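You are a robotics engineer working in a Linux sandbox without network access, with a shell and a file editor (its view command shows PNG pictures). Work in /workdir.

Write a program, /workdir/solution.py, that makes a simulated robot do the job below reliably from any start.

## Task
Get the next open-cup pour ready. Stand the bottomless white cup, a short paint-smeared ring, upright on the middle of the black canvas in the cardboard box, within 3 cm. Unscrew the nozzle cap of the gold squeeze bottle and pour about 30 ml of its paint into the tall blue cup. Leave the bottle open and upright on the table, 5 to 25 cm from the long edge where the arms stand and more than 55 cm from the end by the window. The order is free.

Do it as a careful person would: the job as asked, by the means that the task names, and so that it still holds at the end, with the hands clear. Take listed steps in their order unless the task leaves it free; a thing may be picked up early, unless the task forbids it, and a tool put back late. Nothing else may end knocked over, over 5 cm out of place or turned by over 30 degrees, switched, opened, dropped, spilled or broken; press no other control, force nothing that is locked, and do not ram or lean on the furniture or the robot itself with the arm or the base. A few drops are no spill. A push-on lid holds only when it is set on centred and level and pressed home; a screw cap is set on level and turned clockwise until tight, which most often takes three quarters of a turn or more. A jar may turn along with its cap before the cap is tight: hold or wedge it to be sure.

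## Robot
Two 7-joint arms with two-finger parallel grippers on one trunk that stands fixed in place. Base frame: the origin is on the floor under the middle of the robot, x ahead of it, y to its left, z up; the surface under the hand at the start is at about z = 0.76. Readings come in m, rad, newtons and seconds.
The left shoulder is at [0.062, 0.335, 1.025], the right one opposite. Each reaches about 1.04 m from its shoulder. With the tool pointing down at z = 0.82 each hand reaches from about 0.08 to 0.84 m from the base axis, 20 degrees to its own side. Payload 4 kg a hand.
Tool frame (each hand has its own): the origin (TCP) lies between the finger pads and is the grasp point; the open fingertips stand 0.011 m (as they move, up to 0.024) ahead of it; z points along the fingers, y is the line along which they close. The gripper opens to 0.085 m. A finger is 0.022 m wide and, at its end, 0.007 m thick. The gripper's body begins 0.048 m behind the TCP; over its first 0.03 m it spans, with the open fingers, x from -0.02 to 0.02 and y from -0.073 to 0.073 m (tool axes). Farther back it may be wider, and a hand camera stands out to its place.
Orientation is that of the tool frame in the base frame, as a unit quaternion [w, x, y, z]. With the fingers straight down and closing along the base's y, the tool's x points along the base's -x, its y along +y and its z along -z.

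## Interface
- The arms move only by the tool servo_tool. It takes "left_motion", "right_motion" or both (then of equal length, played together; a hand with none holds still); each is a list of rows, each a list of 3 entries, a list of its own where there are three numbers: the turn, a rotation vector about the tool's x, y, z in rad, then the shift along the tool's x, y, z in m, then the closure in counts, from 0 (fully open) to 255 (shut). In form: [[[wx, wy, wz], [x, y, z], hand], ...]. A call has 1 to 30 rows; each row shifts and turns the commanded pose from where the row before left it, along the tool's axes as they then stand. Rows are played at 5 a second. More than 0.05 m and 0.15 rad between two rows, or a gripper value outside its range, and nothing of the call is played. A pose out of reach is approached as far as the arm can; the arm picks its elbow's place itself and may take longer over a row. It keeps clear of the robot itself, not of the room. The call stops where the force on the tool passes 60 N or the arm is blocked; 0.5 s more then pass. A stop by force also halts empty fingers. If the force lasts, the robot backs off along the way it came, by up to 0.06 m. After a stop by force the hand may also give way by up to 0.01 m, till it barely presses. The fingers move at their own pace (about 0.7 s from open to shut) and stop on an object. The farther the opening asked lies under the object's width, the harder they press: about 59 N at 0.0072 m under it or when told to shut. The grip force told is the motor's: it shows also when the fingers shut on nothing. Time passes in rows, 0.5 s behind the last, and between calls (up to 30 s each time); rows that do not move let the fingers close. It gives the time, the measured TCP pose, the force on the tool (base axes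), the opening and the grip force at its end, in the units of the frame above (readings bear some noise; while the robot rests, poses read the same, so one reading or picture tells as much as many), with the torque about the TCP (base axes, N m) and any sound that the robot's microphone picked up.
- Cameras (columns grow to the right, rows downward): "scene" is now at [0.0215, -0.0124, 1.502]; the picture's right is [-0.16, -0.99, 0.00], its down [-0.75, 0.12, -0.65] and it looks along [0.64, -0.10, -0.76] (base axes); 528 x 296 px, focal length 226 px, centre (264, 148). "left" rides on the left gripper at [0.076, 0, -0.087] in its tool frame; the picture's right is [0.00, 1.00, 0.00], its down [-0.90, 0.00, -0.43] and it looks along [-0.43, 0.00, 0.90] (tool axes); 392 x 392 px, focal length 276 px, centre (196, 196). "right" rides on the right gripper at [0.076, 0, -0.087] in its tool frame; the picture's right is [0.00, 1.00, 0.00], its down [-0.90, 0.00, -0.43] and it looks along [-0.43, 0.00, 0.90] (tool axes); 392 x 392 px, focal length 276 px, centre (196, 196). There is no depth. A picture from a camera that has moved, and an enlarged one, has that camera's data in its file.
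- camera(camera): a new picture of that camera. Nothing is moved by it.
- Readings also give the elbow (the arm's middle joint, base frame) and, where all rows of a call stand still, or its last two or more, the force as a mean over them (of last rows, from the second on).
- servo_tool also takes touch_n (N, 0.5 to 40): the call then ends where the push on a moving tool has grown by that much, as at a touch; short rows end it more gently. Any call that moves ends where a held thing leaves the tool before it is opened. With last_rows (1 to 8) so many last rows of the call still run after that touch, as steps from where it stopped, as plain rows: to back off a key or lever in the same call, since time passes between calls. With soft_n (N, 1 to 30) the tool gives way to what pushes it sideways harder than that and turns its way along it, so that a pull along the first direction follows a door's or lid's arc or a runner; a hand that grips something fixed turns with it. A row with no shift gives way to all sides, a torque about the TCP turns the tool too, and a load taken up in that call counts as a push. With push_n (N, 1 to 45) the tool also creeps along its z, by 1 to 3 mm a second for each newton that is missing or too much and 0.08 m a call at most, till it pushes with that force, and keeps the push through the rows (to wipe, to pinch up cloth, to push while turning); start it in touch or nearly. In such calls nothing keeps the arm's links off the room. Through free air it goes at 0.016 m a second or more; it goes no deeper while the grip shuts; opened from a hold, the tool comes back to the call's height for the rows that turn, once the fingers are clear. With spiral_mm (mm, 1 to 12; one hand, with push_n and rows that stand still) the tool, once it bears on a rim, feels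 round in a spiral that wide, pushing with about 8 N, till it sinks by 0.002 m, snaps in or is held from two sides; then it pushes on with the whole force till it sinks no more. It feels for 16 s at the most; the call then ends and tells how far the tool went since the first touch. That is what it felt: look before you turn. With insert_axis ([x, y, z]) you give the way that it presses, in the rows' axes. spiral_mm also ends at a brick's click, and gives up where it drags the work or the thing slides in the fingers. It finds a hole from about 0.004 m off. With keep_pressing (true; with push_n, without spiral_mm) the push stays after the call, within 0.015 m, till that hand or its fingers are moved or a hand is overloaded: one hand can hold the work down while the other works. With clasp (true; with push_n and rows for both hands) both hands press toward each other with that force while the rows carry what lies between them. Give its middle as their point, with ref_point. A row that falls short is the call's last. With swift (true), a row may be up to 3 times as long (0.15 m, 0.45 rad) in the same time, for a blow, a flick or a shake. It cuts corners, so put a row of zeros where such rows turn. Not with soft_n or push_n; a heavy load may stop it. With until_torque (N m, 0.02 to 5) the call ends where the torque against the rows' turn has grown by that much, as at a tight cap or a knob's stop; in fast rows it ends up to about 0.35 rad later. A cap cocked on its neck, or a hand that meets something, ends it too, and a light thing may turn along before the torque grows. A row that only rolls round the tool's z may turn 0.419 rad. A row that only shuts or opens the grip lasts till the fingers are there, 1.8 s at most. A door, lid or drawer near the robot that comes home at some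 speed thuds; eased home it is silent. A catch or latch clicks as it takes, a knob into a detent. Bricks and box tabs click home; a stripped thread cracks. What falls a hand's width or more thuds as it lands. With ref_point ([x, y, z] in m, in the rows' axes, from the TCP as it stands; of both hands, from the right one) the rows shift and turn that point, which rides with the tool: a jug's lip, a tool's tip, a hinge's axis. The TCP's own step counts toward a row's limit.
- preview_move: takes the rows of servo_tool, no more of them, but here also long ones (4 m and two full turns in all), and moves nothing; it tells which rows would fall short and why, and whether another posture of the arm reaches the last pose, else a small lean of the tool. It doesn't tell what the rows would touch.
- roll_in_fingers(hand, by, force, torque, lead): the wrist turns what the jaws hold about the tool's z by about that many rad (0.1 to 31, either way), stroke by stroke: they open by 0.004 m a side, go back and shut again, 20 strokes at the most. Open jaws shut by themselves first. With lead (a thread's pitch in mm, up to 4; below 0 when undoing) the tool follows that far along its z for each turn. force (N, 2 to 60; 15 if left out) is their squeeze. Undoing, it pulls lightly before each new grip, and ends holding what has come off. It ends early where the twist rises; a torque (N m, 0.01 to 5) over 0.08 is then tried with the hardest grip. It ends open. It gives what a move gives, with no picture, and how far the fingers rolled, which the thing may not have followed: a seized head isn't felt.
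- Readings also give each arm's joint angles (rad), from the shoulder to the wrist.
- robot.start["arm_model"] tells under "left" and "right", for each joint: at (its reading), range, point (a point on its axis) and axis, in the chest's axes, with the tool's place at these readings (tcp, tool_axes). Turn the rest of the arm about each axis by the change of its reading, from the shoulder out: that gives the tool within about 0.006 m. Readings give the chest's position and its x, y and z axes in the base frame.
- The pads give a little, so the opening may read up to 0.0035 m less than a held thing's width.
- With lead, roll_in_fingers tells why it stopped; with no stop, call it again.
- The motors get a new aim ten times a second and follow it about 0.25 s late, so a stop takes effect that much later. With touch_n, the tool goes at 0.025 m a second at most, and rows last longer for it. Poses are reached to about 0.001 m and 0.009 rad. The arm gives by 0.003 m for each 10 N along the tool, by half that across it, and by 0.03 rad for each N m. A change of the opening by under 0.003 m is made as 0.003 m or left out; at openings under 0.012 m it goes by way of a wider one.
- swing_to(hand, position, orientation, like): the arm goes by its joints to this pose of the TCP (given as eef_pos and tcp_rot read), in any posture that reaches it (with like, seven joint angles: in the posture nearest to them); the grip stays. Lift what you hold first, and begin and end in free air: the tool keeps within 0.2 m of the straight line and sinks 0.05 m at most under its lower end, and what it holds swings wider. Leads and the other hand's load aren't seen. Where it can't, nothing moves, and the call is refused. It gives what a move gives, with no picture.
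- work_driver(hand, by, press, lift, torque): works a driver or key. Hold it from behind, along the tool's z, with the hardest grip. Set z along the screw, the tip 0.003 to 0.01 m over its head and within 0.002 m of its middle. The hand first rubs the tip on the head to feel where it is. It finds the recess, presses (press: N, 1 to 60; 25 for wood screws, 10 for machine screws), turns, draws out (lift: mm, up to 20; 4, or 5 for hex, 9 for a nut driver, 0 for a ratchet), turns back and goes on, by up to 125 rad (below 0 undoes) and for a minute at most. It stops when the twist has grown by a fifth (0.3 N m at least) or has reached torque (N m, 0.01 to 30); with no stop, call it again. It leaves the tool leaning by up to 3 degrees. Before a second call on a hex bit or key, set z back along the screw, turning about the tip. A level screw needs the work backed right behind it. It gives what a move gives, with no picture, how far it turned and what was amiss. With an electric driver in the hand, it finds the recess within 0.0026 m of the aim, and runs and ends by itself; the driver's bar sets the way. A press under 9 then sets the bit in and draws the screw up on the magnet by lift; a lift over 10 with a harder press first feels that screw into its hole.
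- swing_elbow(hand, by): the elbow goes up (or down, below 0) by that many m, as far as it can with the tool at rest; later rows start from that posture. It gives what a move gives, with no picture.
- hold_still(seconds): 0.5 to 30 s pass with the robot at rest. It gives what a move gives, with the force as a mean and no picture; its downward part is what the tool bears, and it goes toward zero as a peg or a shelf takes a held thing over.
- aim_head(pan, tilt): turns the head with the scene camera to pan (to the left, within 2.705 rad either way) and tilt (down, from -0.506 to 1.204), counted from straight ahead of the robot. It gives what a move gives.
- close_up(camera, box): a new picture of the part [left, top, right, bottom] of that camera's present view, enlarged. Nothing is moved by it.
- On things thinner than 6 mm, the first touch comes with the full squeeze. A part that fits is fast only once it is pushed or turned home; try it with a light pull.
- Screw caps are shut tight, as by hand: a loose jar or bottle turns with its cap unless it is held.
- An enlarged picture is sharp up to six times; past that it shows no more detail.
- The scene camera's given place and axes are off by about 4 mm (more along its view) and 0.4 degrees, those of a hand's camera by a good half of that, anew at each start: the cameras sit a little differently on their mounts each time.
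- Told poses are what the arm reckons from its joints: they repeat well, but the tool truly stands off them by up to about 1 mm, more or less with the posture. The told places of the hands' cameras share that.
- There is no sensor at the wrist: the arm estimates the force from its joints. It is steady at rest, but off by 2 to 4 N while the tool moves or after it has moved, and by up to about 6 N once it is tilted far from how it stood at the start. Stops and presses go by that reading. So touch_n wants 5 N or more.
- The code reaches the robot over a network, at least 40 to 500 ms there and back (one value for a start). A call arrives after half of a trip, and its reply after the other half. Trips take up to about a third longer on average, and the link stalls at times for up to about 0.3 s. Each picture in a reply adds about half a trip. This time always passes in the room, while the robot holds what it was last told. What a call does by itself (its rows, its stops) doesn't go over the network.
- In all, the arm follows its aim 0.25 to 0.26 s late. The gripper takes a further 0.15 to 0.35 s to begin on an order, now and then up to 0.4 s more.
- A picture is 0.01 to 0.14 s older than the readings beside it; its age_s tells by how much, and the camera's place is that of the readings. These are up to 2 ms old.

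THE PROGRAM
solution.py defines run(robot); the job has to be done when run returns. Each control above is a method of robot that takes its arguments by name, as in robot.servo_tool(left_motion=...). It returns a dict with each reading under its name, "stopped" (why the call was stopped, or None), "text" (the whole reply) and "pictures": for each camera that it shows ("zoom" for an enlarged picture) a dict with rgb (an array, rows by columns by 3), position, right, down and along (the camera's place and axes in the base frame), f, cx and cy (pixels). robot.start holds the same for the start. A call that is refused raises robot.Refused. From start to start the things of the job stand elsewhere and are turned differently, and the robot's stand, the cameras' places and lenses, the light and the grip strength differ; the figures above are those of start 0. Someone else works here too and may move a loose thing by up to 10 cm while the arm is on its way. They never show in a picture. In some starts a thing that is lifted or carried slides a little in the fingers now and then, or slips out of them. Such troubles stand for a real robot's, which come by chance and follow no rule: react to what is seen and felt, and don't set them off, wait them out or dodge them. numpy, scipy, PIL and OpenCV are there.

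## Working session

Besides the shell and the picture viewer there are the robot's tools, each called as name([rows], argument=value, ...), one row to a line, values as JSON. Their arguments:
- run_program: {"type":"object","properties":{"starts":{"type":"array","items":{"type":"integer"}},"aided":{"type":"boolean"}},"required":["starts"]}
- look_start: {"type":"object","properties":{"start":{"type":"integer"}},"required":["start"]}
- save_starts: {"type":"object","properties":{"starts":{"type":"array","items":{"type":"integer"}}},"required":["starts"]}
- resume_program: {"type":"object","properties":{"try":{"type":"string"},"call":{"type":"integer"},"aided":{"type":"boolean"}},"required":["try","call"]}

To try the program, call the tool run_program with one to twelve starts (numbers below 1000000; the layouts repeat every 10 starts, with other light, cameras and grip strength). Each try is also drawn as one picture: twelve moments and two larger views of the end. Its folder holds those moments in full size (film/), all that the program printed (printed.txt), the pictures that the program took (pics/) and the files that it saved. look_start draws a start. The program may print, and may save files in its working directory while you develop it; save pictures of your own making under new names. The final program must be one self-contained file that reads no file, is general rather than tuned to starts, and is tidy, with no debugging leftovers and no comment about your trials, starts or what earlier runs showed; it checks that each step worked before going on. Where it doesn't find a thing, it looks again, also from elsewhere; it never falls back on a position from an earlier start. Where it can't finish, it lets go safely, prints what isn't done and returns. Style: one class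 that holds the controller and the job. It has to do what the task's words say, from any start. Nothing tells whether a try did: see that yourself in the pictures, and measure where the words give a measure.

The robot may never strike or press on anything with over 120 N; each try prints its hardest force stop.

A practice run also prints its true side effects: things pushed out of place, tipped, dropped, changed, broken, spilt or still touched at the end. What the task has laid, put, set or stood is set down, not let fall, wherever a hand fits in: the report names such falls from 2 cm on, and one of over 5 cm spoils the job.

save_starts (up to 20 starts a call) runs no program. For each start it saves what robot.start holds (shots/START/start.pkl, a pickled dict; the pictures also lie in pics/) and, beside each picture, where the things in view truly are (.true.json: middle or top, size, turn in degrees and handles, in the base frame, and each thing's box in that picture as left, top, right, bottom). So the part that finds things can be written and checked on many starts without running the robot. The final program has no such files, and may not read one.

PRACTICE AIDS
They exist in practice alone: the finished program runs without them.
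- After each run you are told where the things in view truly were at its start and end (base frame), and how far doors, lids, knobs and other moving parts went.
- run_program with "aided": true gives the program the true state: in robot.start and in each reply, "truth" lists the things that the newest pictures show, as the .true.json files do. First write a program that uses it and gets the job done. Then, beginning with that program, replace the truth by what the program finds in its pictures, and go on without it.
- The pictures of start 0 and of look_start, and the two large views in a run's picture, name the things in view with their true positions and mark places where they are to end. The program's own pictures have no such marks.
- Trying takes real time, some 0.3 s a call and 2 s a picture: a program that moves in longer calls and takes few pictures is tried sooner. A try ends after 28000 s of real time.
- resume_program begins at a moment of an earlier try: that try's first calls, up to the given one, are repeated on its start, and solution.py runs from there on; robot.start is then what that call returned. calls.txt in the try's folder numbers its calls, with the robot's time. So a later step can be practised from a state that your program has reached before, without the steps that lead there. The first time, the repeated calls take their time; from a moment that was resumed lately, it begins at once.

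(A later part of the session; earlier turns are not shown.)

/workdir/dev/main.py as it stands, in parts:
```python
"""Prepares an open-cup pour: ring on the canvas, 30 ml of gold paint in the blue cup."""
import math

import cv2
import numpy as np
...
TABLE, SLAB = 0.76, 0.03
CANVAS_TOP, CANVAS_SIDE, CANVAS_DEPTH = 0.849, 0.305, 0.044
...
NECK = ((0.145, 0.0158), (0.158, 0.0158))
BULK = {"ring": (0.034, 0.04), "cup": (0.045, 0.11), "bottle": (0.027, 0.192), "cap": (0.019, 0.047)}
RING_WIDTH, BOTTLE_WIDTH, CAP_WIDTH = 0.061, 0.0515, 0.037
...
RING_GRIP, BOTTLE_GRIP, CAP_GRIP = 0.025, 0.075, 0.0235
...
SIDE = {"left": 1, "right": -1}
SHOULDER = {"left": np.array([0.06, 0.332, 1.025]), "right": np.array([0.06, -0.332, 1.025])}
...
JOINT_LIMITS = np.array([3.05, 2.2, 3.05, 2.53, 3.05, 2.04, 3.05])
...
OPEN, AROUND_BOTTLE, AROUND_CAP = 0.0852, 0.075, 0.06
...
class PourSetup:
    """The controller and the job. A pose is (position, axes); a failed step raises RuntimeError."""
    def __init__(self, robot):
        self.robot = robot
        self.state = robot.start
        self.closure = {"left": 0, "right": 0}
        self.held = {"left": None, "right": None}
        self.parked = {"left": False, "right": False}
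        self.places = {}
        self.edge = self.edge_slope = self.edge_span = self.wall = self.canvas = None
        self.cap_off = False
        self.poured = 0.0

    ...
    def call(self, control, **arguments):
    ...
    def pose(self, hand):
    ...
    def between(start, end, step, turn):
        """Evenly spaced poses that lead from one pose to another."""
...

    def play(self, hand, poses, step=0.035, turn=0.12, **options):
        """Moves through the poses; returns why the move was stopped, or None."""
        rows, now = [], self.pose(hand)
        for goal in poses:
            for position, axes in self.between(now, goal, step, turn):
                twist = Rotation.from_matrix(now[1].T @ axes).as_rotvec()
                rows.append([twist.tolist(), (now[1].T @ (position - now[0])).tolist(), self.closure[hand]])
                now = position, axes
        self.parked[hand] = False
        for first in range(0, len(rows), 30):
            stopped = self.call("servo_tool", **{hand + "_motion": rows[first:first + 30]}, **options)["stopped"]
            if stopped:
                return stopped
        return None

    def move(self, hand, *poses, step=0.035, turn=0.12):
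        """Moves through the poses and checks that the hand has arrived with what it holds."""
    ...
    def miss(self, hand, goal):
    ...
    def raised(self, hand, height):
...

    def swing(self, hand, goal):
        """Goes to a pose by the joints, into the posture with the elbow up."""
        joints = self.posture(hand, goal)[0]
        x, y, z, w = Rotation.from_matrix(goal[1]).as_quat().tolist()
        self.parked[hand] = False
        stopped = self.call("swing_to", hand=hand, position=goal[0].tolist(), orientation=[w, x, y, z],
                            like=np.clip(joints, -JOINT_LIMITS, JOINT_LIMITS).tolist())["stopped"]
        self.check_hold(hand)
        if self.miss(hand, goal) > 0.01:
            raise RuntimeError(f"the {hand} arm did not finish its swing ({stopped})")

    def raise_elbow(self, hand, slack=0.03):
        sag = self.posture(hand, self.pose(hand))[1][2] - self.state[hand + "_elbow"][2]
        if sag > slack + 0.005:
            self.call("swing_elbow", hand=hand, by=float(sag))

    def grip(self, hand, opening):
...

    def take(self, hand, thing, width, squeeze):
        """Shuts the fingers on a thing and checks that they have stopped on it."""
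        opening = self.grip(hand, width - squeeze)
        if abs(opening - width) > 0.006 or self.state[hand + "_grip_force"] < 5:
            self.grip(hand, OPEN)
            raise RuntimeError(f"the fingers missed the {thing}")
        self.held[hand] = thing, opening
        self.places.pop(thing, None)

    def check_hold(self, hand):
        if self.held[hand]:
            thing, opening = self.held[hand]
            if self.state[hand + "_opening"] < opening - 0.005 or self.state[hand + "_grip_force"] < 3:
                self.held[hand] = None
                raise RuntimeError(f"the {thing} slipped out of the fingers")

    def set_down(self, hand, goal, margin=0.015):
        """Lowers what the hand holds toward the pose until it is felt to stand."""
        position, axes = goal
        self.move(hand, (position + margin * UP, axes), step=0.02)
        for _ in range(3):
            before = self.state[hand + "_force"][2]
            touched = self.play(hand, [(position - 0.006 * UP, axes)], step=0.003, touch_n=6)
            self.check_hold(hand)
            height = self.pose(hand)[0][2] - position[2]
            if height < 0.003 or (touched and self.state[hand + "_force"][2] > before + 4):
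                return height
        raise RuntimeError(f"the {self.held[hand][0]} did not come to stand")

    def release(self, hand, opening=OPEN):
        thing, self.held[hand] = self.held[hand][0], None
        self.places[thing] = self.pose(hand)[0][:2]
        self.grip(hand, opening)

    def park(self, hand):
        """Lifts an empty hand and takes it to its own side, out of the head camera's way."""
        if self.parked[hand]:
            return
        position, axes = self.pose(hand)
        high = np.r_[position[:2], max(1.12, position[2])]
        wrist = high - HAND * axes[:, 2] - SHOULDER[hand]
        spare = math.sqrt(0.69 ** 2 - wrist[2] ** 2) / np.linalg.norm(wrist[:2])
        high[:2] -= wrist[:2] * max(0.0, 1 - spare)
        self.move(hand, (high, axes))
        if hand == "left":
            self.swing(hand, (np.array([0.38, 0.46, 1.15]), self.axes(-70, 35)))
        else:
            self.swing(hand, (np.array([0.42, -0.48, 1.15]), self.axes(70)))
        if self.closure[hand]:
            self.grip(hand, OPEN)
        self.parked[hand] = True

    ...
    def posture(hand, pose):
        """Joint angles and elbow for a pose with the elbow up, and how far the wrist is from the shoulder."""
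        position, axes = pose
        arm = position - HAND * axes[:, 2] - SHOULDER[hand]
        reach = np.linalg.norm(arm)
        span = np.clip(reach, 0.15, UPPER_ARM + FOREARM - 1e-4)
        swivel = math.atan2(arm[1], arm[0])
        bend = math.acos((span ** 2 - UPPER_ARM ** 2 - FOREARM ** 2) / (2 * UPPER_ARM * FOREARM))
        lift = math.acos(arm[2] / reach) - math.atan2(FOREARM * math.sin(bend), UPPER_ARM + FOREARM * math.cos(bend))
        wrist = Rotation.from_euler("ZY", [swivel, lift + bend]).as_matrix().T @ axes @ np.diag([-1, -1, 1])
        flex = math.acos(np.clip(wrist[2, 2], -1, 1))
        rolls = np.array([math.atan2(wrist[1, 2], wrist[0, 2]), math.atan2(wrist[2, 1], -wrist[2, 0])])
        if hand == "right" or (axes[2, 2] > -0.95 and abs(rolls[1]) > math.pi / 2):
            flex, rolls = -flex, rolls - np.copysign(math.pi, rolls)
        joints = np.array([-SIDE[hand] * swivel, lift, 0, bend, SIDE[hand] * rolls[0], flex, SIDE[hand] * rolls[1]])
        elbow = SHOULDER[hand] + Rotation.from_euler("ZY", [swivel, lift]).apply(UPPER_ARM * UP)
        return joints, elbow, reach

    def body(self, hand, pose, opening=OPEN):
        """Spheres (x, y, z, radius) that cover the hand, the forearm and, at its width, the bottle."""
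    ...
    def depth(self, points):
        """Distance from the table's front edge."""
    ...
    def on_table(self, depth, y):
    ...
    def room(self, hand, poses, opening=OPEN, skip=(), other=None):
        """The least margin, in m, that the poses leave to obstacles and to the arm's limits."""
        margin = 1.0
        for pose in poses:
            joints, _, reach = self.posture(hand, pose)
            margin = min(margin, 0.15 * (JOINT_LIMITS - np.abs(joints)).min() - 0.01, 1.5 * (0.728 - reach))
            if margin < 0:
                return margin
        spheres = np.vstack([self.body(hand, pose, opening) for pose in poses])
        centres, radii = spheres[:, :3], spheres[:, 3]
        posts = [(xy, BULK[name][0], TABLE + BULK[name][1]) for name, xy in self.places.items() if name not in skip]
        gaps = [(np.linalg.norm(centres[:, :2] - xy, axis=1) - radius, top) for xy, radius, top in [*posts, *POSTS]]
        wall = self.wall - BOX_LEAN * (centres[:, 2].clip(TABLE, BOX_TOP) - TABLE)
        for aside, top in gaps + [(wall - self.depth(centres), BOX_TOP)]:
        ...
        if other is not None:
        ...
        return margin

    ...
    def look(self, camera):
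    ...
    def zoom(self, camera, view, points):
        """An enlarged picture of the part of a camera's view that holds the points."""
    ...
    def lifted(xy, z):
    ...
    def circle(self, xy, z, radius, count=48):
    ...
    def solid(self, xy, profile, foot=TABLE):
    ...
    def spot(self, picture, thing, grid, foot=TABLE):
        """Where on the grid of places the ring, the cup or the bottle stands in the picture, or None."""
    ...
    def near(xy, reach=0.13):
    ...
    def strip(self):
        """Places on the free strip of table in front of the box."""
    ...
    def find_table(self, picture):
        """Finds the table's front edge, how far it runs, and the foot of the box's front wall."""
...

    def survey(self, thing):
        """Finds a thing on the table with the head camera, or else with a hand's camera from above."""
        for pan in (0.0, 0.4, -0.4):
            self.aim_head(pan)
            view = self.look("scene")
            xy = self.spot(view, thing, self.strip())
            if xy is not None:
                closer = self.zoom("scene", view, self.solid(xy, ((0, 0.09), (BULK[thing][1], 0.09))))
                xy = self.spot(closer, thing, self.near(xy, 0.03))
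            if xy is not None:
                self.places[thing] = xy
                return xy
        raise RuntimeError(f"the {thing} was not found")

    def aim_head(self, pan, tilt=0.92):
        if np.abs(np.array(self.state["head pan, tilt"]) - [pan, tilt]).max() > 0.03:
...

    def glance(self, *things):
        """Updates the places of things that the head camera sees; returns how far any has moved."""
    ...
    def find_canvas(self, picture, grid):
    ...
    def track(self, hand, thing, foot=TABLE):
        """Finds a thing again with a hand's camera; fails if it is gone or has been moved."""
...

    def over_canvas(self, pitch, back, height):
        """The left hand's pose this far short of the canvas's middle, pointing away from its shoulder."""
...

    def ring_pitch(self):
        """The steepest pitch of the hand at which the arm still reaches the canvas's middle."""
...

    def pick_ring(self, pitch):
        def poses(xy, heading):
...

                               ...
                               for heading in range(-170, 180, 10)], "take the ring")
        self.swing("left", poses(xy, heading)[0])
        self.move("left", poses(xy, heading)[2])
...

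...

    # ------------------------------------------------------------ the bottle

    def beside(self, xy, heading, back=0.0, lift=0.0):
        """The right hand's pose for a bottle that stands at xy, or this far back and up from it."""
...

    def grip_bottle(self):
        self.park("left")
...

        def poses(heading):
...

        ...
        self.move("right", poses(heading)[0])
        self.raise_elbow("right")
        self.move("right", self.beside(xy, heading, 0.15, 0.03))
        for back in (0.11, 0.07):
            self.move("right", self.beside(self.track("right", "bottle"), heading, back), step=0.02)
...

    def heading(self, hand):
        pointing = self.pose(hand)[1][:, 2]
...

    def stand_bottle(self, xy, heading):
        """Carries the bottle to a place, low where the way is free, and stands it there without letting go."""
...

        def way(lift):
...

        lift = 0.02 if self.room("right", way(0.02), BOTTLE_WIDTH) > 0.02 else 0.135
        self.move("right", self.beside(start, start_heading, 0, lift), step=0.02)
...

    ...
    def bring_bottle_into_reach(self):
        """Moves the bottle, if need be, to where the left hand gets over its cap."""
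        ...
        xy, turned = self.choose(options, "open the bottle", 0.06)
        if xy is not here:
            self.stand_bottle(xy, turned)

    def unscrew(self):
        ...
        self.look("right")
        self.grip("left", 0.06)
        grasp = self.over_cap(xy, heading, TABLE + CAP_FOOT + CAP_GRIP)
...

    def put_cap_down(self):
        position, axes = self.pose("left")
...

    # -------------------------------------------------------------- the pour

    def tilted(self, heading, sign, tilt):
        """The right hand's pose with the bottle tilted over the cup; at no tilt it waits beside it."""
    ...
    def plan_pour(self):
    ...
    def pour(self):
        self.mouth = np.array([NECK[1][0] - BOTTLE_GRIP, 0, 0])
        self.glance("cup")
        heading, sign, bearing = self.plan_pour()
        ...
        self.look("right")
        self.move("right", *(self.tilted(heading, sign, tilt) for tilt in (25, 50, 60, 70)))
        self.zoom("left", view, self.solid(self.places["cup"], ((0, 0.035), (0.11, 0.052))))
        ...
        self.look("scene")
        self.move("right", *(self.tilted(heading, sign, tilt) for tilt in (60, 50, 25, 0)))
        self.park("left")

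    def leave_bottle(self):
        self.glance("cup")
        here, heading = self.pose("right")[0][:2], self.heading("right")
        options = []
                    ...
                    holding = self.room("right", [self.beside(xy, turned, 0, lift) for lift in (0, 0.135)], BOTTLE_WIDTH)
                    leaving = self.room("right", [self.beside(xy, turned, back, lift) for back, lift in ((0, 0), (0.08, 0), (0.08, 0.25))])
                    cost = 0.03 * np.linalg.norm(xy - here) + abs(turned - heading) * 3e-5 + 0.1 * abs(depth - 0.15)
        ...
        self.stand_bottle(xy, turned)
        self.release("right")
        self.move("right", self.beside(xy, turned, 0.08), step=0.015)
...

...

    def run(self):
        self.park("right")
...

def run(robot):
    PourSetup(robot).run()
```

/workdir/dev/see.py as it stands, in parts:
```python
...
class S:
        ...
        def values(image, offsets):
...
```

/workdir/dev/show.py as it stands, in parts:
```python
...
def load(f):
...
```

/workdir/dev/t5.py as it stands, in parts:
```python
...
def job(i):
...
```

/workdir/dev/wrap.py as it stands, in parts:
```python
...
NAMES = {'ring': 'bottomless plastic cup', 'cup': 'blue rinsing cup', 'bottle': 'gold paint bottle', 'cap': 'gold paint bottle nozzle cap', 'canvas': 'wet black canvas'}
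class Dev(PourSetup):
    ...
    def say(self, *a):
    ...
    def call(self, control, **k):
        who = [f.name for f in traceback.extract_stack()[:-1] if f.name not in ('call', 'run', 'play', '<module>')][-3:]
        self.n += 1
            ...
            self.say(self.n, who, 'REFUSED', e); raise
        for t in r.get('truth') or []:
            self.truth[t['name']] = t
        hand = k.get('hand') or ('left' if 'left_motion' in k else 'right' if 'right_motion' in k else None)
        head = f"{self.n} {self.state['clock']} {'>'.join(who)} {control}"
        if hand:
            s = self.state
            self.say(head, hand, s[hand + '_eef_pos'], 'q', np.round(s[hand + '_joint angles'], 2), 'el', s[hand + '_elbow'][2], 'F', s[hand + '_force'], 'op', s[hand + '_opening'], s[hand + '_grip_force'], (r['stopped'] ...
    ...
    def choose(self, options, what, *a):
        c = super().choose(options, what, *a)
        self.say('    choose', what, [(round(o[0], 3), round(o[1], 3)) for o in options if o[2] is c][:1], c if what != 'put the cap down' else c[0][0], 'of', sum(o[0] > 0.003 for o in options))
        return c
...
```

```bash
cd /workdir/dev; cat > t6.py <<'E'
import pickle
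from t5 import *
res=pickle.load(open('../runs/010_start0/prev.pkl','rb'))
j=job(0)
for kind,xy,h,sign,t in res:
    if kind=='grip': poses=[j.beside(xy, h, b, l) for b, l in ((0.1, 0.2), (0.1, 0), (0, 0))]
    else: j.places['cup']=np.array(xy); poses=[j.tilted(h, sign, t_) for t_ in (0, 50, 90, 115)]
    P=[j.posture('right',p) for p in poses]; q=np.abs([p[0] for p in P]).max(0)
    print(kind,xy,h,sign,np.round(q[3:],2),round(max(p[2] for p in P),3),'OK' if t.startswith('every') else t[28:125])
E
python3 t6.py
```

```text
grip (0.33, -0.37) 0 0 [2.85 2.83 1.02 1.64] 0.238  row 1, 2, 3 (row 1: joint 4 at its end (1 is at the shoulder); short by 0.1 m and 0.489 rad; no 
grip (0.33, -0.37) 15 0 [2.7  2.53 1.32 1.15] 0.269  row 1, 2, 3 (row 1: joint 4 at its end (1 is at the shoulder); short by 0.055 m and 0.227 rad; n
grip (0.33, -0.37) 30 0 [2.49 2.43 1.54 0.74] 0.319 OK
grip (0.33, -0.37) 45 0 [2.28 2.41 1.7  0.43] 0.379 OK
grip (0.33, -0.37) 60 0 [2.1  2.45 1.84 0.23] 0.441 OK
grip (0.33, -0.37) 75 0 [1.92 2.51 1.98 0.31] 0.501 OK
grip (0.33, -0.37) 90 0 [1.75 2.57 2.12 0.38] 0.556 OK
grip (0.33, -0.37) 105 0 [1.59 2.63 2.26 0.41] 0.604 OK
grip (0.33, -0.37) 120 0 [1.44 2.69 2.4  0.42] 0.644  row 1, 2 (row 1: joint 5, 6 at its end (1 is at the shoulder); short by 0.012 m and 0.087 rad; a
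grip (0.33, -0.37) 135 0 [1.32 2.81 2.53 0.38] 0.675  row 1, 2, 3 (row 1: joint 5, 6 at its end (1 is at the shoulder); short by 0.038 m and 0.349 rad
grip (0.33, -0.37) 150 0 [1.24 2.93 2.64 0.28] 0.696  row 1, 2, 3 (row 1: joint 5, 6 at its end (1 is at the shoulder); short by 0.056 m and 0.611 rad
grip (0.45, -0.45) 0 0 [2.85 1.71 2.09 1.21] 0.238  row 1, 2, 3 (row 1: joint 4 at its end (1 is at the shoulder); short by 0.041 m and 0.367 rad; a
grip (0.45, -0.45) 15 0 [2.59 1.85 1.68 0.68] 0.294  row 1, 2 (row 1: joint 4 at its end (1 is at the shoulder); short by 0.007 m and 0.052 rad; anot
grip (0.45, -0.45) 30 0 [2.27 1.98 1.64 0.35] 0.376 OK
grip (0.45, -0.45) 45 0 [1.96 2.11 1.77 0.35] 0.461 OK
grip (0.45, -0.45) 60 0 [1.71 2.22 1.94 0.51] 0.542 OK
grip (0.45, -0.45) 75 0 [1.46 2.29 2.13 0.64] 0.616 OK
grip (0.45, -0.45) 90 0 [1.2  2.32 2.34 0.79] 0.683 OK
grip (0.45, -0.45) 105 0 [0.95 2.42 2.57 1.06] 0.738  row 1, 2, 3 (row 1: joint 5, 6 at its end (1 is at the shoulder); short by 0.035 m and 0.157 rad
grip (0.45, -0.45) 120 0 [0.68 2.5  2.77 1.55] 0.783  row 1, 2, 3 (row 1: joint 6 at its end (1 is at the shoulder); short by 0.064 m and 0.384 rad; n
grip (0.45, -0.45) 135 0 [0.4  2.6  2.9  1.54] 0.814  row 1, 2, 3 (row 1: joint 5, 6 at its end (1 is at the shoulder); short by 0.082 m and 0.576 rad
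grip (0.45, -0.45) 150 0 [0.03 2.7  3.03 1.51] 0.833  row 1, 2, 3 (row 1: joint 5, 6 at its end (1 is at the shoulder); short by 0.097 m and 0.82 rad;
grip (0.34, -0.17) 0 0 [2.65 2.23 1.43 0.95] 0.281  row 1, 2, 3 (row 1: joint 4 at its end (1 is at the shoulder); short by 0.219 m and 0.716 rad; a
grip (0.34, -0.17) 15 0 [2.85 2.34 1.61 1.43] 0.229  row 1, 2, 3 (row 1: joint 4 at its end (1 is at the shoulder); short by 0.183 m and 0.506 rad; n
grip (0.34, -0.17) 30 0 [2.85 3.14 2.86 3.07] 0.208  row 1, 2, 3 (row 1: joint 4 at its end (1 is at the shoulder); short by 0.14 m and 0.297 rad; no
grip (0.34, -0.17) 45 0 [2.85 2.35 1.61 1.43] 0.229  row 1, 2, 3 (row 1: joint 4 at its end (1 is at the shoulder); short by 0.089 m and 0.14 rad; no
grip (0.34, -0.17) 60 0 [2.65 2.23 1.43 0.95] 0.281  row 1, 2 (row 1: joint 4 at its end (1 is at the shoulder); short by 0.028 m and 0.017 rad; anot
grip (0.34, -0.17) 75 0 [2.38 2.24 1.61 0.56] 0.347 OK
grip (0.34, -0.17) 90 0 [2.13 2.29 1.76 0.26] 0.419 OK
grip (0.34, -0.17) 105 0 [1.92 2.37 1.91 0.34] 0.489 OK
grip (0.34, -0.17) 120 0 [1.72 2.44 2.07 0.44] 0.555 OK
grip (0.34, -0.17) 135 0 [1.53 2.5  2.23 0.51] 0.613 OK
grip (0.34, -0.17) 150 0 [1.34 2.56 2.4  0.57] 0.663  row 1, 2 (row 1: joint 5, 6 at its end (1 is at the shoulder); short by 0.005 m and 0.035 rad; a
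grip (0.45, -0.15) 0 0 [2.73 1.67 1.86 0.86] 0.275  row 1, 2, 3 (row 1: joint 4 at its end (1 is at the shoulder); short by 0.204 m and 0.698 rad; a
grip (0.45, -0.15) 15 0 [2.85 1.55 2.42 1.48] 0.234  row 1, 2, 3 (row 1: joint 4 at its end (1 is at the shoulder); short by 0.166 m and 0.489 rad; n
grip (0.45, -0.15) 30 0 [2.85 1.63 2.65 1.71] 0.228  row 1, 2, 3 (row 1: joint 4 at its end (1 is at the shoulder); short by 0.123 m and 0.262 rad; n
grip (0.45, -0.15) 45 0 [2.85 1.6  2.01 1.05] 0.259  row 1, 2, 3 (row 1: joint 4 at its end (1 is at the shoulder); short by 0.069 m and 0.105 rad; a
grip (0.45, -0.15) 60 0 [2.5  1.8  1.66 0.54] 0.316 OK
grip (0.45, -0.15) 75 0 [2.17 1.95 1.66 0.24] 0.403 OK
grip (0.45, -0.15) 90 0 [1.85 2.09 1.8  0.42] 0.49 OK
grip (0.45, -0.15) 105 0 [1.59 2.19 1.98 0.58] 0.572 OK
grip (0.45, -0.15) 120 0 [1.33 2.25 2.18 0.73] 0.647 OK
grip (0.45, -0.15) 135 0 [1.05 2.3  2.41 0.94] 0.713  row 1, 2 (row 1: joint 5, 6 at its end (1 is at the shoulder); short by 0.008 m and 0.035 rad; a
grip (0.45, -0.15) 150 0 [0.75 2.37 2.65 1.56] 0.768  row 1, 2, 3 (row 1: joint 5, 6 at its end (1 is at the shoulder); short by 0.078 m and 0.349 rad
grip (0.5, 0.0) 0 0 [2.24 1.48 1.63 0.23] 0.404  row 1, 2, 3 (row 1: joint 4 at its end (1 is at the shoulder); short by 0.309 m and 0.768 rad; a
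grip (0.5, 0.0) 15 0 [2.57 1.19 1.84 0.58] 0.346  row 1, 2, 3 (row 1: joint 4 at its end (1 is at the shoulder); short by 0.267 m and 0.559 rad; a
grip (0.5, 0.0) 30 0 [2.84 0.75 2.44 0.61] 0.312  row 1, 2, 3 (row 1: joint 4 at its end (1 is at the shoulder); short by 0.22 m and 0.349 rad; an
grip (0.5, 0.0) 45 0 [2.82 0.8  2.39 0.65] 0.313  row 1, 2, 3 (row 1: joint 4 at its end (1 is at the shoulder); short by 0.152 m and 0.157 rad; a
grip (0.5, 0.0) 60 0 [2.55 1.21 1.82 0.56] 0.349 OK
grip (0.5, 0.0) 75 0 [2.22 1.5  1.62 0.21] 0.408 OK
grip (0.5, 0.0) 90 0 [1.86 1.74 1.65 0.46] 0.485 OK
grip (0.5, 0.0) 105 0 [1.47 1.91 1.82 0.69] 0.581 OK
grip (0.5, 0.0) 120 0 [1.11 1.98 2.03 0.92] 0.672 OK
grip (0.5, 0.0) 135 0 [0.67 1.98 2.29 1.42] 0.755  row 1, 2 (row 1: joint 6 at its end (1 is at the shoulder); short by 0.016 m and 0.035 rad; anot
grip (0.5, 0.0) 150 0 [0.03 1.87 2.46 1.56] 0.827  row 1, 2, 3 (row 1: joint 5, 6 at its end (1 is at the shoulder); short by 0.095 m and 0.279 rad
grip (0.3, 0.0) 0 0 [2.12 2.04 1.7  0.26] 0.418  row 1, 2, 3 (row 1: joint 4 at its end (1 is at the shoulder); short by 0.356 m and 0.82 rad; no
grip (0.3, 0.0) 15 0 [2.43 1.91 1.59 0.51] 0.334  row 1, 2, 3 (row 1: joint 4 at its end (1 is at the shoulder); short by 0.321 m and 0.593 rad; a
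grip (0.3, 0.0) 30 0 [2.77 1.76 1.85 0.91] 0.261  row 1, 2, 3 (row 1: joint 4 at its end (1 is at the shoulder); short by 0.279 m and 0.401 rad; a
grip (0.3, 0.0) 45 0 [2.85 1.63 2.47 1.55] 0.222  row 1, 2, 3 (row 1: joint 4 at its end (1 is at the shoulder); short by 0.232 m and 0.209 rad; n
grip (0.3, 0.0) 60 0 [2.85 1.6  2.65 1.69] 0.218  row 1, 2, 3 (row 1: joint 4 at its end (1 is at the shoulder); short by 0.182 m and 0.07 rad; no
grip (0.3, 0.0) 75 0 [2.85 1.72 1.95 1.04] 0.251  row 1, 2, 3 (row 1: joint 4 at its end (1 is at the shoulder); short by 0.114 m and 0.017 rad; a
grip (0.3, 0.0) 90 0 [2.5  1.88 1.62 0.58] 0.316 OK
grip (0.3, 0.0) 105 0 [2.18 2.01 1.67 0.27] 0.4 OK
grip (0.3, 0.0) 120 0 [1.88 2.14 1.82 0.4 ] 0.484 OK
grip (0.3, 0.0) 135 0 [1.63 2.24 1.99 0.55] 0.564 OK
grip (0.3, 0.0) 150 0 [1.38 2.29 2.18 0.68] 0.637 OK
pour (0.33, 0.33) 45 1 [1.66 0.93 1.3  1.7 ] 0.532  row 1, 2, 3, 4 (row 1: joint 4 at its end (1 is at the shoulder); short by 0.648 m and 0.297 rad
pour (0.33, 0.33) 45 -1 [2.07 0.53 1.49 2.1 ] 0.416  row 1, 2, 3, 4 (row 1: joint 4 at its end (1 is at the shoulder); short by 0.434 m and 0.244 rad
pour (0.33, 0.33) 60 1 [1.88 0.52 1.38 1.9 ] 0.457  row 1, 2, 3, 4 (row 1: joint 4 at its end (1 is at the shoulder); short by 0.609 m and 0.105 rad
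pour (0.33, 0.33) 60 -1 [2.01 0.06 1.47 2.02] 0.414 OK
pour (0.33, 0.33) 75 1 [2.01 0.08 1.47 2.01] 0.415  row 1, 2, 3, 4 (row 1: joint 4 at its end (1 is at the shoulder); short by 0.557 m and 0.052 rad
pour (0.33, 0.33) 75 -1 [1.89 0.51 1.38 1.91] 0.455 OK
pour (0.33, 0.33) 90 1 [2.07 0.52 1.49 2.09] 0.415  row 1, 2 (row 1: joint 4 at its end (1 is at the shoulder); short by 0.484 m and 0.192 rad; anot
pour (0.33, 0.33) 90 -1 [1.68 0.91 1.3  1.71] 0.528 OK
pour (0.33, 0.33) 105 1 [1.99 0.96 1.45 2.24] 0.452 OK
pour (0.33, 0.33) 105 -1 [1.37 1.25 1.31 1.43] 0.612 OK
pour (0.33, 0.33) 120 1 [1.79 1.34 1.47 2.46] 0.515 OK
pour (0.33, 0.33) 120 -1 [0.95 1.49 1.42 1.12] 0.698 OK
pour (0.33, 0.33) 135 1 [1.5  1.62 1.61 2.7 ] 0.592 OK
pour (0.33, 0.33) 135 -1 [0.03 1.58 1.61 1.48] 0.781  row 1, 2, 3, 4 (row 1: joint 4 at its end (1 is at the shoulder); short by 0.043 m and 0.052 rad
pour (0.26, 0.19) 45 1 [2.12 1.05 1.57 1.97] 0.405  row 1, 2, 3, 4 (row 1: joint 4 at its end (1 is at the shoulder); short by 0.555 m and 0.297 rad
pour (0.26, 0.19) 45 -1 [2.56 0.69 1.94 1.79] 0.272  row 1, 2, 3, 4 (row 1: joint 4 at its end (1 is at the shoulder); short by 0.35 m and 0.262 rad;
pour (0.26, 0.19) 60 1 [2.35 0.71 1.77 2.11] 0.324  row 1, 2, 3, 4 (row 1: joint 4 at its end (1 is at the shoulder); short by 0.518 m and 0.105 rad
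pour (0.26, 0.19) 60 -1 [2.51 0.14 2.04 1.98] 0.267  row 1, 2, 3, 4 (row 1: joint 4 at its end (1 is at the shoulder); short by 0.316 m and 0.087 rad
pour (0.26, 0.19) 75 1 [2.48 0.25 2.01 2.03] 0.272  row 1, 2, 3, 4 (row 1: joint 4 at its end (1 is at the shoulder); short by 0.47 m and 0.052 rad;
pour (0.26, 0.19) 75 -1 [2.38 0.63 1.82 2.12] 0.309 OK
pour (0.26, 0.19) 90 1 [2.56 0.57 1.99 1.81] 0.266  row 1, 2, 3, 4 (row 1: joint 4 at its end (1 is at the shoulder); short by 0.41 m and 0.192 rad;
pour (0.26, 0.19) 90 -1 [2.17 0.99 1.6  2.01] 0.388 OK
pour (0.26, 0.19) 105 1 [2.48 1.07 1.73 1.84] 0.307  row 1, 2, 3 (row 1: joint 4 at its end (1 is at the shoulder); short by 0.331 m and 0.279 rad; a
pour (0.26, 0.19) 105 -1 [1.91 1.28 1.5  1.79] 0.473 OK
pour (0.26, 0.19) 120 1 [2.28 1.45 1.58 2.06] 0.374 OK
pour (0.26, 0.19) 120 -1 [1.61 1.51 1.54 1.54] 0.558 OK
pour (0.26, 0.19) 135 1 [2.01 1.77 1.62 2.29] 0.453 OK
pour (0.26, 0.19) 135 -1 [1.27 1.68 1.67 1.32] 0.637 OK
pour (0.45, -0.13) 45 1 [2.85 1.02 2.66 1.13] 0.162  row 1, 2, 3, 4 (row 1: joint 4 at its end (1 is at the shoulder); short by 0.219 m and 0.209 rad
pour (0.45, -0.13) 45 -1 [2.52 1.17 1.79 2.4 ] 0.28 OK
pour (0.45, -0.13) 60 1 [2.85 1.33 1.97 1.26] 0.199  row 1, 2, 3, 4 (row 1: joint 4 at its end (1 is at the shoulder); short by 0.157 m and 0.052 rad
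pour (0.45, -0.13) 60 -1 [2.27 1.4  1.6  2.11] 0.365 OK
pour (0.45, -0.13) 75 1 [2.63 1.63 1.55 1.65] 0.268  row 1, 2 (row 1: joint 4 at its end (1 is at the shoulder); short by 0.057 m and 0.017 rad; anot
pour (0.45, -0.13) 75 -1 [2.01 1.6  1.58 1.86] 0.447 OK
pour (0.45, -0.13) 90 1 [2.36 1.94 1.56 1.97] 0.346 OK
pour (0.45, -0.13) 90 -1 [1.74 1.78 1.68 1.64] 0.523 OK
pour (0.45, -0.13) 105 1 [2.09 2.17 1.68 2.18] 0.425 OK
pour (0.45, -0.13) 105 -1 [1.46 1.92 1.82 1.48] 0.591 OK
pour (0.45, -0.13) 120 1 [1.81 2.34 1.85 2.33] 0.5 OK
pour (0.45, -0.13) 120 -1 [1.18 2.01 1.99 1.34] 0.65 OK
pour (0.45, -0.13) 135 1 [1.53 2.46 2.04 2.42] 0.568 OK
pour (0.45, -0.13) 135 -1 [0.89 2.06 2.18 1.21] 0.698 OK
pour (0.32, -0.02) 45 1 [2.8  1.16 2.16 2.88] 0.191  row 1, 2, 3, 4 (row 1: joint 4 at its end (1 is at the shoulder); short by 0.356 m and 0.262 rad
pour (0.32, -0.02) 45 -1 [2.85 1.25 2.72 2.88] 0.154  row 1, 2, 3, 4 (row 1: joint 4 at its end (1 is at the shoulder); short by 0.155 m and 0.157 rad
pour (0.32, -0.02) 60 1 [2.85 1.27 3.02 2.83] 0.144  row 1, 2, 3, 4 (row 1: joint 4 at its end (1 is at the shoulder); short by 0.314 m and 0.087 rad
pour (0.32, -0.02) 60 -1 [2.72 1.19 1.98 2.74] 0.216  row 1, 2, 3, 4 (row 1: joint 4 at its end (1 is at the shoulder); short by 0.072 m and 0.035 rad
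pour (0.32, -0.02) 75 1 [2.85 1.49 2.37 1.07] 0.151  row 1, 2, 3, 4 (row 1: joint 4 at its end (1 is at the shoulder); short by 0.258 m and 0.035 rad
pour (0.32, -0.02) 75 -1 [2.47 1.37 1.66 2.36] 0.301 OK
pour (0.32, -0.02) 90 1 [2.85 1.56 1.59 1.31] 0.21  row 1, 2, 3, 4 (row 1: joint 4 at its end (1 is at the shoulder); short by 0.183 m and 0.105 rad
pour (0.32, -0.02) 90 -1 [2.22 1.56 1.57 2.05] 0.383 OK
pour (0.32, -0.02) 105 1 [2.57 1.88 1.49 1.74] 0.285 OK
pour (0.32, -0.02) 105 -1 [1.96 1.75 1.63 1.82] 0.461 OK
pour (0.32, -0.02) 120 1 [2.3  2.14 1.58 2.02] 0.363 OK
pour (0.32, -0.02) 120 -1 [1.7  1.9  1.74 1.63] 0.531 OK
pour (0.32, -0.02) 135 1 [2.03 2.32 1.72 2.19] 0.438 OK
pour (0.32, -0.02) 135 -1 [1.45 2.02 1.88 1.49] 0.593 OK
```

```bash
cd /workdir/dev; python3 - <<'E'
s=open('main.py').read()
def rep(a,b,n=1):
    global s
    assert s.count(a)>=1,a
    s=s.replace(a,b,n)
def cut(a,b,new):
    global s
    i=s.index(a); j=s.index(b,i); s=s[:i]+new+s[j:]
rep('''            margin = min(margin, 0.15 * (JOINT_LIMITS - np.abs(joints)).min() - 0.01, 1.5 * (0.728 - reach))''',
'''            slack = JOINT_LIMITS - np.abs(joints)
            slack[5] += 0.25  # the elbow swings out to spare the wrist
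            margin = min(margin, 0.25 * slack.min(), 1.5 * (0.728 - reach))''')
cut('    def pick_ring(self, pitch):','        self.swing("left", poses','''    def way_to_ring(self, xy, heading, foot=TABLE):
        """The left hand's poses down to a ring: aloft, far, close, gripping, and aloft again."""
        axes = self.axes(heading, self.ring_pitch())
        grasp = self.lifted(xy, foot + RING_GRIP)
        far, close = grasp - 0.12 * axes[:, 2], grasp - 0.07 * axes[:, 2]
        return [(position, axes) for position in (self.lifted(far[:2], 1.1), far, close, grasp, self.lifted(xy, 1.1))]

    def plan_ring(self, xy):
        options = [(self.room("left", self.filled(self.way_to_ring(xy, heading)), skip=["ring"]), abs(heading + 50) * 5e-5, heading)
                   for heading in range(-170, 180, 10)]
        return self.choose(options, "take the ring")

    def pick_ring(self, pitch):
''')
rep('''    def play(self, hand''','''    def filled(self, poses):
        """The poses of a way, with more between those that lie far apart."""
        return poses[:1] + [pose for pair in zip(poses, poses[1:]) for pose in self.between(*pair, 0.08, 0.5)]

    def play(self, hand''')
rep('''    def grip_bottle(self):''','''    def way_to_bottle(self, xy, heading):
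        return [self.beside(xy, heading, back, lift) for back, lift in ((0.11, 0.2), (0.11, 0), (0.06, 0), (0, 0))]

    def plan_bottle(self, xy):
        options = [(self.room("right", self.filled(self.way_to_bottle(xy, heading)), AROUND_BOTTLE, skip=["bottle"]),
                    abs(heading - 80) * 1e-4, heading) for heading in range(10, 160, 5)]
        return self.choose(options, "take the bottle")

    def grip_bottle(self):''')
open('main.py','w').write(s)
E
cat > t7.py <<'E'
from t5 import *
import collections
rng=np.random.default_rng(int(sys.argv[1]))
class J(PourSetup):
    def choose(self,o,w,*a):
        c=PourSetup.choose(o,w,*a); self.m=[x[0] for x in o if x[2] is c][0]; return c
def moved(j,thing):
    while 1:
        a=rng.uniform(0,6.28); xy=j.places[thing]+rng.uniform(0.05,0.1)*np.array([np.cos(a),np.sin(a)]); r=BULK[thing][0]
        if r<j.depth(xy)<0.3-r-0.01 and xy[1]<j.edge_span[1]-r and all(np.linalg.norm(xy-v)>r+BULK[k][0]+0.01 for k,v in j.places.items() if k!=thing):
            j.places[thing]=xy; return
for i in range(10):
    out=[]
    for thing in sys.argv[2].split(','):
      for n in range(int(sys.argv[3])):
        j=job(i); j.__class__=J
        if n: moved(j,thing)
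        t0=time.time(); xy=j.places[thing]
        try:
            if thing=='ring': c=j.plan_ring(xy)
            elif thing=='bottle': j.places.pop('ring'); c=j.plan_bottle(xy)
            else: j.places.pop('ring'); j.places.pop('bottle'); c=j.plan_pour()
            out.append(f'{c}:{j.m*1000:.0f}')
        except RuntimeError: out.append(f'FAIL{np.round([j.depth(xy),xy[1]],2)}')
    print(i,*out,'t',round(time.time()-t0,2))
E
python3 t7.py 0 ring 10; python3 t7.py 0 bottle 10;  python3 t7.py 0 cup 8
```

```text
0 -70:67 -80:47 -50:41 -70:55 -90:55 -70:59 -70:69 -80:65 -60:43 -60:66 t 0.05
1 -80:45 0:42 -100:39 -90:59 -100:34 -100:42 10:33 -90:60 -100:74 -10:28 t 0.04
2 -40:43 -50:55 -50:51 -40:30 -30:15 -60:58 -50:67 -60:55 -50:35 -50:49 t 0.04
3 -60:40 -80:42 -50:55 40:38 -50:29 -50:25 -50:61 -60:47 -70:41 -70:50 t 0.05
4 10:24 30:22 -70:72 -60:36 -50:14 FAIL[0.23 0.09] 0:10 -60:37 20:24 -70:60 t 0.07
5 -100:57 -100:54 -90:59 -100:58 -80:41 -100:64 -70:43 -80:51 -70:41 -80:49 t 0.07
6 20:26 0:9 90:32 70:13 0:30 -60:16 -90:22 60:27 -90:29 40:25 t 0.08
7 70:49 70:40 80:37 70:42 70:43 100:16 60:51 50:45 60:52 60:52 t 0.05
8 -70:41 -80:63 -80:55 -80:49 -80:41 FAIL[0.24 0.35] -40:26 -80:42 -40:17 40:32 t 0.06
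9 20:14 50:41 40:46 -80:45 30:28 0:10 0:7 40:43 50:45 30:39 t 0.06
0 80:74 80:115 65:32 75:42 80:102 80:76 80:54 80:41 80:81 55:34 t 0.02
1 70:52 80:52 25:33 60:47 65:42 60:46 60:52 30:27 70:43 70:50 t 0.02
2 80:53 FAIL[ 0.24 -0.13] 80:76 80:83 85:57 80:41 FAIL[ 0.26 -0.05] 75:44 60:24 80:64 t 0.03
3 80:104 80:86 80:64 80:82 80:53 80:78 80:67 80:79 80:91 80:83 t 0.03
4 80:83 80:92 80:61 80:64 80:59 80:98 80:54 80:40 80:116 80:73 t 0.03
5 65:46 60:41 55:54 55:45 15:31 30:41 75:42 10:6 75:44 15:33 t 0.02
6 80:63 80:50 80:50 80:91 90:44 80:86 80:53 80:40 80:87 95:52 t 0.03
7 65:16 80:40 70:27 FAIL[ 0.26 -0.04] 80:60 85:59 60:6 70:26 80:57 75:37 t 0.04
8 80:94 75:44 80:97 55:37 80:65 80:52 80:108 85:47 80:73 80:60 t 0.03
9 80:62 80:60 80:53 80:42 80:52 80:91 75:47 80:44 80:54 80:91 t 0.03
0 (100, 1, 100):63 (110, 1, 110):74 (90, 1, 90):44 (90, 1, 90):48 (110, 1, 110):54 (80, -1, 80):43 (100, 1, 100):48 (90, 1, 90):43 t 0.03
1 (110, 1, 110):74 (100, 1, 100):51 (90, 1, 90):45 (80, -1, 80):40 (100, 1, 100):68 (90, -1, 90):46 (90, 1, 90):58 (80, -1, 80):51 t 0.04
2 (90, -1, 90):55 (100, 1, 100):63 (110, 1, 110):73 (90, -1, 90):44 (90, 1, 90):42 (90, -1, 90):41 (110, 1, 110):52 (90, -1, 90):49 t 0.06
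3 (110, 1, 110):71 (80, -1, 80):51 (90, 1, 90):53 (110, 1, 110):73 (90, 1, 90):49 (110, 1, 110):53 (100, 1, 100):51 (110, 1, 110):68 t 0.04
4 (90, -1, 90):47 (100, 1, 100):68 (90, 1, 90):41 (90, 1, 90):44 (90, 1, 90):47 (100, 1, 100):67 (100, 1, 100):74 (100, 1, 100):51 t 0.05
5 (110, 1, 110):57 (110, 1, 110):38 (90, 1, 90):26 (110, 1, 110):42 (110, 1, 110):68 (100, 1, 100):47 (100, 1, 100):51 (100, 1, 100):51 t 0.03
6 (90, -1, 90):66 (110, 1, 110):68 (120, 1, 120):60 (90, 1, 90):42 (80, -1, 80):39 (80, -1, 80):42 (110, 1, 110):61 (80, -1, 80):45 t 0.04
7 (90, 1, 90):40 (90, 1, 90):118 (90, 1, 90):108 (90, 1, 90):109 (90, 1, 90):93 (90, 1, 90):101 (90, 1, 90):102 (90, 1, 90):121 t 0.06
8 (120, 1, 120):45 (110, 1, 110):45 (110, 1, 110):48 (120, 1, 120):49 (110, 1, 110):33 (110, 1, 110):28 (100, 1, 100):33 (110, 1, 110):27 t 0.04
9 (90, 1, 90):29 (100, 1, 100):28 (90, 1, 90):44 (100, 1, 100):53 (110, 1, 110):51 (100, 1, 100):48 (90, 1, 90):45 (90, 1, 90):45 t 0.03
```

```bash
cd /workdir/dev; python3 - <<'E'
s=open('main.py').read()
def rep(a,b,n=1):
    global s
    assert s.count(a)>=1,a
    s=s.replace(a,b,n)
def cut(a,b,new):
    global s
    i=s.index(a); j=s.index(b,i); s=s[:i]+new+s[j:]
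cut('    def swing(self, hand, goal):','    def raise_elbow','''    def swing(self, hand, goal):
        """Goes to a pose by the joints, into the posture with the elbow up; by a detour if no way is found."""
        def go(pose):
            x, y, z, w = Rotation.from_matrix(pose[1]).as_quat().tolist()
            joints = np.clip(self.posture(hand, pose)[0], -JOINT_LIMITS, JOINT_LIMITS)
            with suppress(RuntimeError):
                self.call("swing_to", hand=hand, position=pose[0].tolist(), orientation=[w, x, y, z], like=joints.tolist())
            self.check_hold(hand)
            return self.miss(hand, pose) < 0.01

        self.parked[hand] = False
        detour = np.array([0.4, 0.3 * SIDE[hand], 1.15]), self.axes(180, 90)
        if not (go(goal) or go(goal) or (go(detour) and go(goal))):
            raise RuntimeError(f"the {hand} arm did not finish its swing")

''')
rep('import math\n','import math\nfrom contextlib import suppress\n')
cut('    def take(self','    def set_down','''    def take(self, hand, thing, width, squeeze):
        """Shuts the fingers on a thing and checks that they have stopped on it."""
        opening = self.grip(hand, width - squeeze)
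        if abs(opening - width) > 0.008 or self.state[hand + "_grip_force"] < 1:
            raise RuntimeError(f"the fingers missed the {thing}")
        self.held[hand] = thing, opening
        self.places.pop(thing, None)

    def check_hold(self, hand):
        if self.held[hand]:
            thing, opening = self.held[hand]
            if self.state[hand + "_opening"] < opening - 0.006 or self.state[hand + "_grip_force"] < 0.6:
                self.held[hand] = None
                raise RuntimeError(f"the {thing} slipped out of the fingers")

''')
rep('def set_down(self, hand, goal, margin=0.015)','def set_down(self, hand, goal, margin=0.02)')
rep('def release(self, hand, opening=OPEN):','def release(self, hand, opening):')
rep('''        if self.parked[hand]:
            return
''','''        if self.parked[hand] or self.held[hand]:
            return
        if self.closure[hand]:
            self.grip(hand, AROUND_BOTTLE)
''')
rep('''        if self.closure[hand]:
            self.grip(hand, OPEN)
        self.parked[hand] = True''','''        self.parked[hand] = True''')
cut('    def survey(self, thing):','    def aim_head','''    def survey(self, thing):
        """Finds a thing on the table with the head camera, or else from where the hands wait."""
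        for camera, pan in (("scene", 0.0), ("scene", 0.4), ("scene", -0.4), ("left", 0.0), ("right", 0.0)):
            self.aim_head(pan)
            view = self.look(camera)
            xy = self.spot(view, thing, self.strip())
            if xy is not None:
                closer = self.zoom(camera, view, self.solid(xy, ((0, 0.09), (BULK[thing][1], 0.09))))
                xy = self.spot(closer, thing, self.near(xy, 0.03))
            if xy is not None:
                self.places[thing] = xy
                return xy
        raise RuntimeError(f"the {thing} was not found")

''')
cut('    def pick_ring(self, pitch):','    # ------------------------------------------------------------ the bottle','''    def pick_ring(self):
        self.glance("cup", "bottle")
        xy = self.survey("ring")
        heading = self.plan_ring(xy)
        aloft, far = self.way_to_ring(xy, heading)[:2]
        self.swing("left", aloft)
        self.grip("left", OPEN)
        self.look("scene")  # DEV
        self.move("left", far)
        self.move("left", self.way_to_ring(self.track("left", "ring"), heading)[2])
        _, _, close, grasp, aloft = self.way_to_ring(self.track("left", "ring"), heading)
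        self.move("left", close)
        if self.play("left", [grasp], step=0.01, touch_n=10):
            self.move("left", close)
            raise RuntimeError("the hand met something on its way to the ring")
        self.take("left", "ring", RING_WIDTH, 0.006)
        self.look("left")  # DEV
        self.move("left", self.raised("left", TABLE + 0.09), step=0.012)
        self.look("left")  # DEV
        self.move("left", aloft)

    def place_ring(self):
        view = self.look("scene")
        self.canvas = self.find_canvas(self.zoom("scene", view, self.circle(self.on_table(self.wall + 0.33, 0.0), CANVAS_TOP, 0.36)), None)
        if not self.held["left"]:
            self.pick_ring()
        self.swing("left", self.over_canvas(0.3, 1.12))
        self.find_canvas(self.look("left"), None)
        self.move("left", self.over_canvas(0.2, 1.06), self.over_canvas(0.1, 0.99))
        self.find_canvas(self.look("left"), None)
        self.raise_elbow("left", 0.01)
        self.move("left", self.over_canvas(0.02, 0.92))
        self.set_down("left", self.over_canvas(0, CANVAS_TOP + RING_GRIP))
        self.release("left", OPEN)
        self.places.pop("ring")
        self.move("left", self.over_canvas(0.05, 0.92), step=0.015)
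        self.look("left")
        self.move("left", self.over_canvas(0.12, 1.0))
        self.look("left")
        self.move("left", self.over_canvas(0.2, 1.06), self.over_canvas(0.3, 1.12))
        self.look("left")
        self.park("left")

''')
cut('    def over_canvas(self','    def way_to_ring','''    def over_canvas(self, back, height, pitch=None):
        """The left hand's pose this far short of the canvas's middle, pointing away from its shoulder."""
        away = self.canvas[:2] - SHOULDER["left"][:2]
        away /= np.linalg.norm(away)
        heading = math.degrees(math.atan2(away[1], away[0]))
        return self.lifted(self.canvas[:2] - back * away, height), self.axes(heading, pitch or self.pitch)

    def ring_pitch(self):
        """The steepest pitch of the hand at which the arm still reaches the canvas's middle."""
        for pitch in range(42, 25, -1):
            if self.posture("left", self.over_canvas(-0.005, CANVAS_TOP + RING_GRIP + 0.02, pitch))[2] < 0.722:
                return pitch
        raise RuntimeError("the canvas is out of reach")

''')
rep('axes = self.axes(heading, self.ring_pitch())','axes = self.axes(heading, self.pitch)')
rep('''        if not self.held["left"]:
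            self.pick_ring()''','''        if not self.held["left"]:
            self.pitch = self.ring_pitch()
            self.pick_ring()''')
rep('self.wall = self.canvas = None','self.wall = self.canvas = self.pitch = None')
cut('    def grip_bottle(self):','    def heading(self','''    def hold_bottle(self):
        """Grips the bottle from the side with the right hand, unless it is held already."""
        if self.held["right"]:
            return
        self.park("left")
        self.park("right")
        self.glance("cup")
        xy = self.survey("bottle")
        heading = self.plan_bottle(xy)
        aloft, far = self.way_to_bottle(xy, heading)[:2]
        self.grip("right", AROUND_BOTTLE)
        self.move("right", self.raised("right", 1.1), (self.lifted(aloft[0][:2], 1.1), aloft[1]), aloft)
        self.raise_elbow("right")
        self.look("scene")  # DEV
        self.move("right", far)
        self.move("right", self.way_to_bottle(self.track("right", "bottle"), heading)[2], step=0.02)
        self.move("right", *self.way_to_bottle(self.track("right", "bottle"), heading)[2:], step=0.012)
        self.take("right", "bottle", BOTTLE_WIDTH, 0.009)
        self.look("right")  # DEV

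''')
rep('lift = 0.02 if self.room("right", way(0.02), BOTTLE_WIDTH) > 0.02 else 0.135','lift = 0.03 if self.room("right", way(0.03), BOTTLE_WIDTH) > 0.02 else 0.14')
rep('''        self.raise_elbow("right")
        self.set_down("right", self.beside(xy, heading))''','''        self.raise_elbow("right")
        self.look("right")  # DEV
        self.set_down("right", self.beside(xy, heading))''')
rep('''        if xy is not here:
            self.stand_bottle(xy, turned)''','''        if xy is not here or self.pose("right")[0][2] > TABLE + BOTTLE_GRIP + 0.015:
            self.stand_bottle(xy, turned)''')
rep('self.grip("left", 0.06)','self.grip("left", AROUND_CAP)')
cut('    def put_cap_down(self):','    # -------------------------------------------------------------- the pour','''    def put_aside(self):
        """Stands what the left hand holds on a free place of the table."""
        if not self.held["left"]:
            return
        thing = self.held["left"][0]
        grip, opening, aloft = (CAP_GRIP, AROUND_CAP, 0.215) if thing == "cap" else (RING_GRIP, OPEN, 0.34)
        position, axes = self.pose("left")
        self.glance("cup")
        right = self.body("right", self.pose("right"), BOTTLE_WIDTH)
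        options = []
        for depth in np.arange(0.06, self.wall - 0.05, 0.04):
            for y in np.arange(-0.2, self.edge_span[1] - 0.1, 0.04):
                xy = self.on_table(depth, y)
                poses = [(self.lifted(xy, TABLE + height), axes) for height in (grip, 0.1, aloft)]
                options.append((self.room("left", poses, opening, other=right), 0.03 * np.linalg.norm(xy - position[:2]), poses))
        down, _, over = self.choose(options, f"put the {thing} down", 0.06)
        self.move("left", over)
        self.set_down("left", down)
        self.release("left", opening)
        self.move("left", over)

    def open_bottle(self):
        if not self.cap_off:
            self.hold_bottle()
            self.bring_bottle_into_reach()
            self.unscrew()
        self.put_aside()

''')
rep('''        self.mouth = np.array([NECK[1][0] - BOTTLE_GRIP, 0, 0])
''','''        self.hold_bottle()
        self.mouth = np.array([NECK[1][0] - BOTTLE_GRIP, 0, 0])
''')
rep('for tilt in (25, 50, 60, 70)))','for tilt in (25, 50, 55)))')
rep('for tilt in (60, 50, 25, 0)))','for tilt in (50, 25, 0)))')
rep('''    def leave_bottle(self):
''','''    def leave_bottle(self):
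        self.hold_bottle()
''')
rep('((0, 0), (0.08, 0), (0.08, 0.25))])','((0, 0), (0.08, 0), (0.08, 0.2))], AROUND_BOTTLE)')
rep('self.release("right")','self.release("right", AROUND_BOTTLE)')
cut('    def run(self):','def run(robot)','''    def get_ready(self):
        self.park("right")
        self.park("left")
        for pan, tilt in ((0.0, 0.92), (-0.2, 0.8), (0.2, 1.05)):
            self.aim_head(pan, tilt)
            if self.find_table(self.look("scene")):
                break
        else:
            raise RuntimeError("the table and the box were not found")
        self.survey("cup")
        self.survey("bottle")

    def attempt(self, step, tries=4):
        """Tries a step until it works, with the empty hands drawn back after each failure."""
        for _ in range(tries):
            try:
                step()
                return True
            except RuntimeError as trouble:
                print(f"{step.__name__}: {trouble}")
                self.look("scene"), self.look("left"), self.look("right")  # DEV
            for hand in SIDE:
                with suppress(RuntimeError):
                    self.park(hand)
        return False

    def run(self):
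        if not self.attempt(self.get_ready):
            print("Not done: the whole job.")
            return
        undone = []
        if not self.attempt(self.place_ring):
            undone.append("standing the ring on the canvas")
            self.attempt(self.put_aside)
        if not self.attempt(self.open_bottle):
            undone += ["opening the bottle", "pouring"]
        elif not self.attempt(self.pour):
            undone.append("pouring")
        if not self.attempt(self.leave_bottle):
            undone.append("leaving the bottle in its place")
        print("Not done: " + "; ".join(undone) + "." if undone else "The job is done.")


''')
open('main.py','w').write(s)
w=open('wrap.py').read()
w=w.replace("what != 'put the cap down'","not what.startswith('put the')").replace("('call', 'run', 'play', '<module>')","('call', 'run', 'play', '<module>', 'attempt', '_run_code', '_run_module_as_main')")
w=w.replace("""        for t in r.get('truth') or []:
            self.truth[t['name']] = t
""","""        for t in r.get('truth') or []:
            old = self.truth.get(t['name'])
            if old and t['name'] in NAMES.values() and (np.linalg.norm(np.subtract(old['centre'], t['centre'])) > 0.003 or abs(old['tilt'] - t['tilt']) > 2):
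                self.say('      MOVED', t['name'], old['centre'], '->', t['centre'], 'tilt', t['tilt'])
            self.truth[t['name']] = t
""")
open('wrap.py','w').write(w)
t=open('t5.py').read().replace('return j','j.pitch=j.ring_pitch(); return j'); open('t5.py','w').write(t)
E
python3 -c "import main"; python3 t7.py 0 ring 1; cat main.py wrap.py > ../solution.py
```

```text
0 -70:67 t 0.07
1 -80:45 t 0.06
2 -40:43 t 0.06
3 -60:40 t 0.07
4 10:24 t 0.06
5 -100:57 t 0.07
6 20:26 t 0.06
7 70:49 t 0.07
8 -70:41 t 0.06
9 20:14 t 0.06
```

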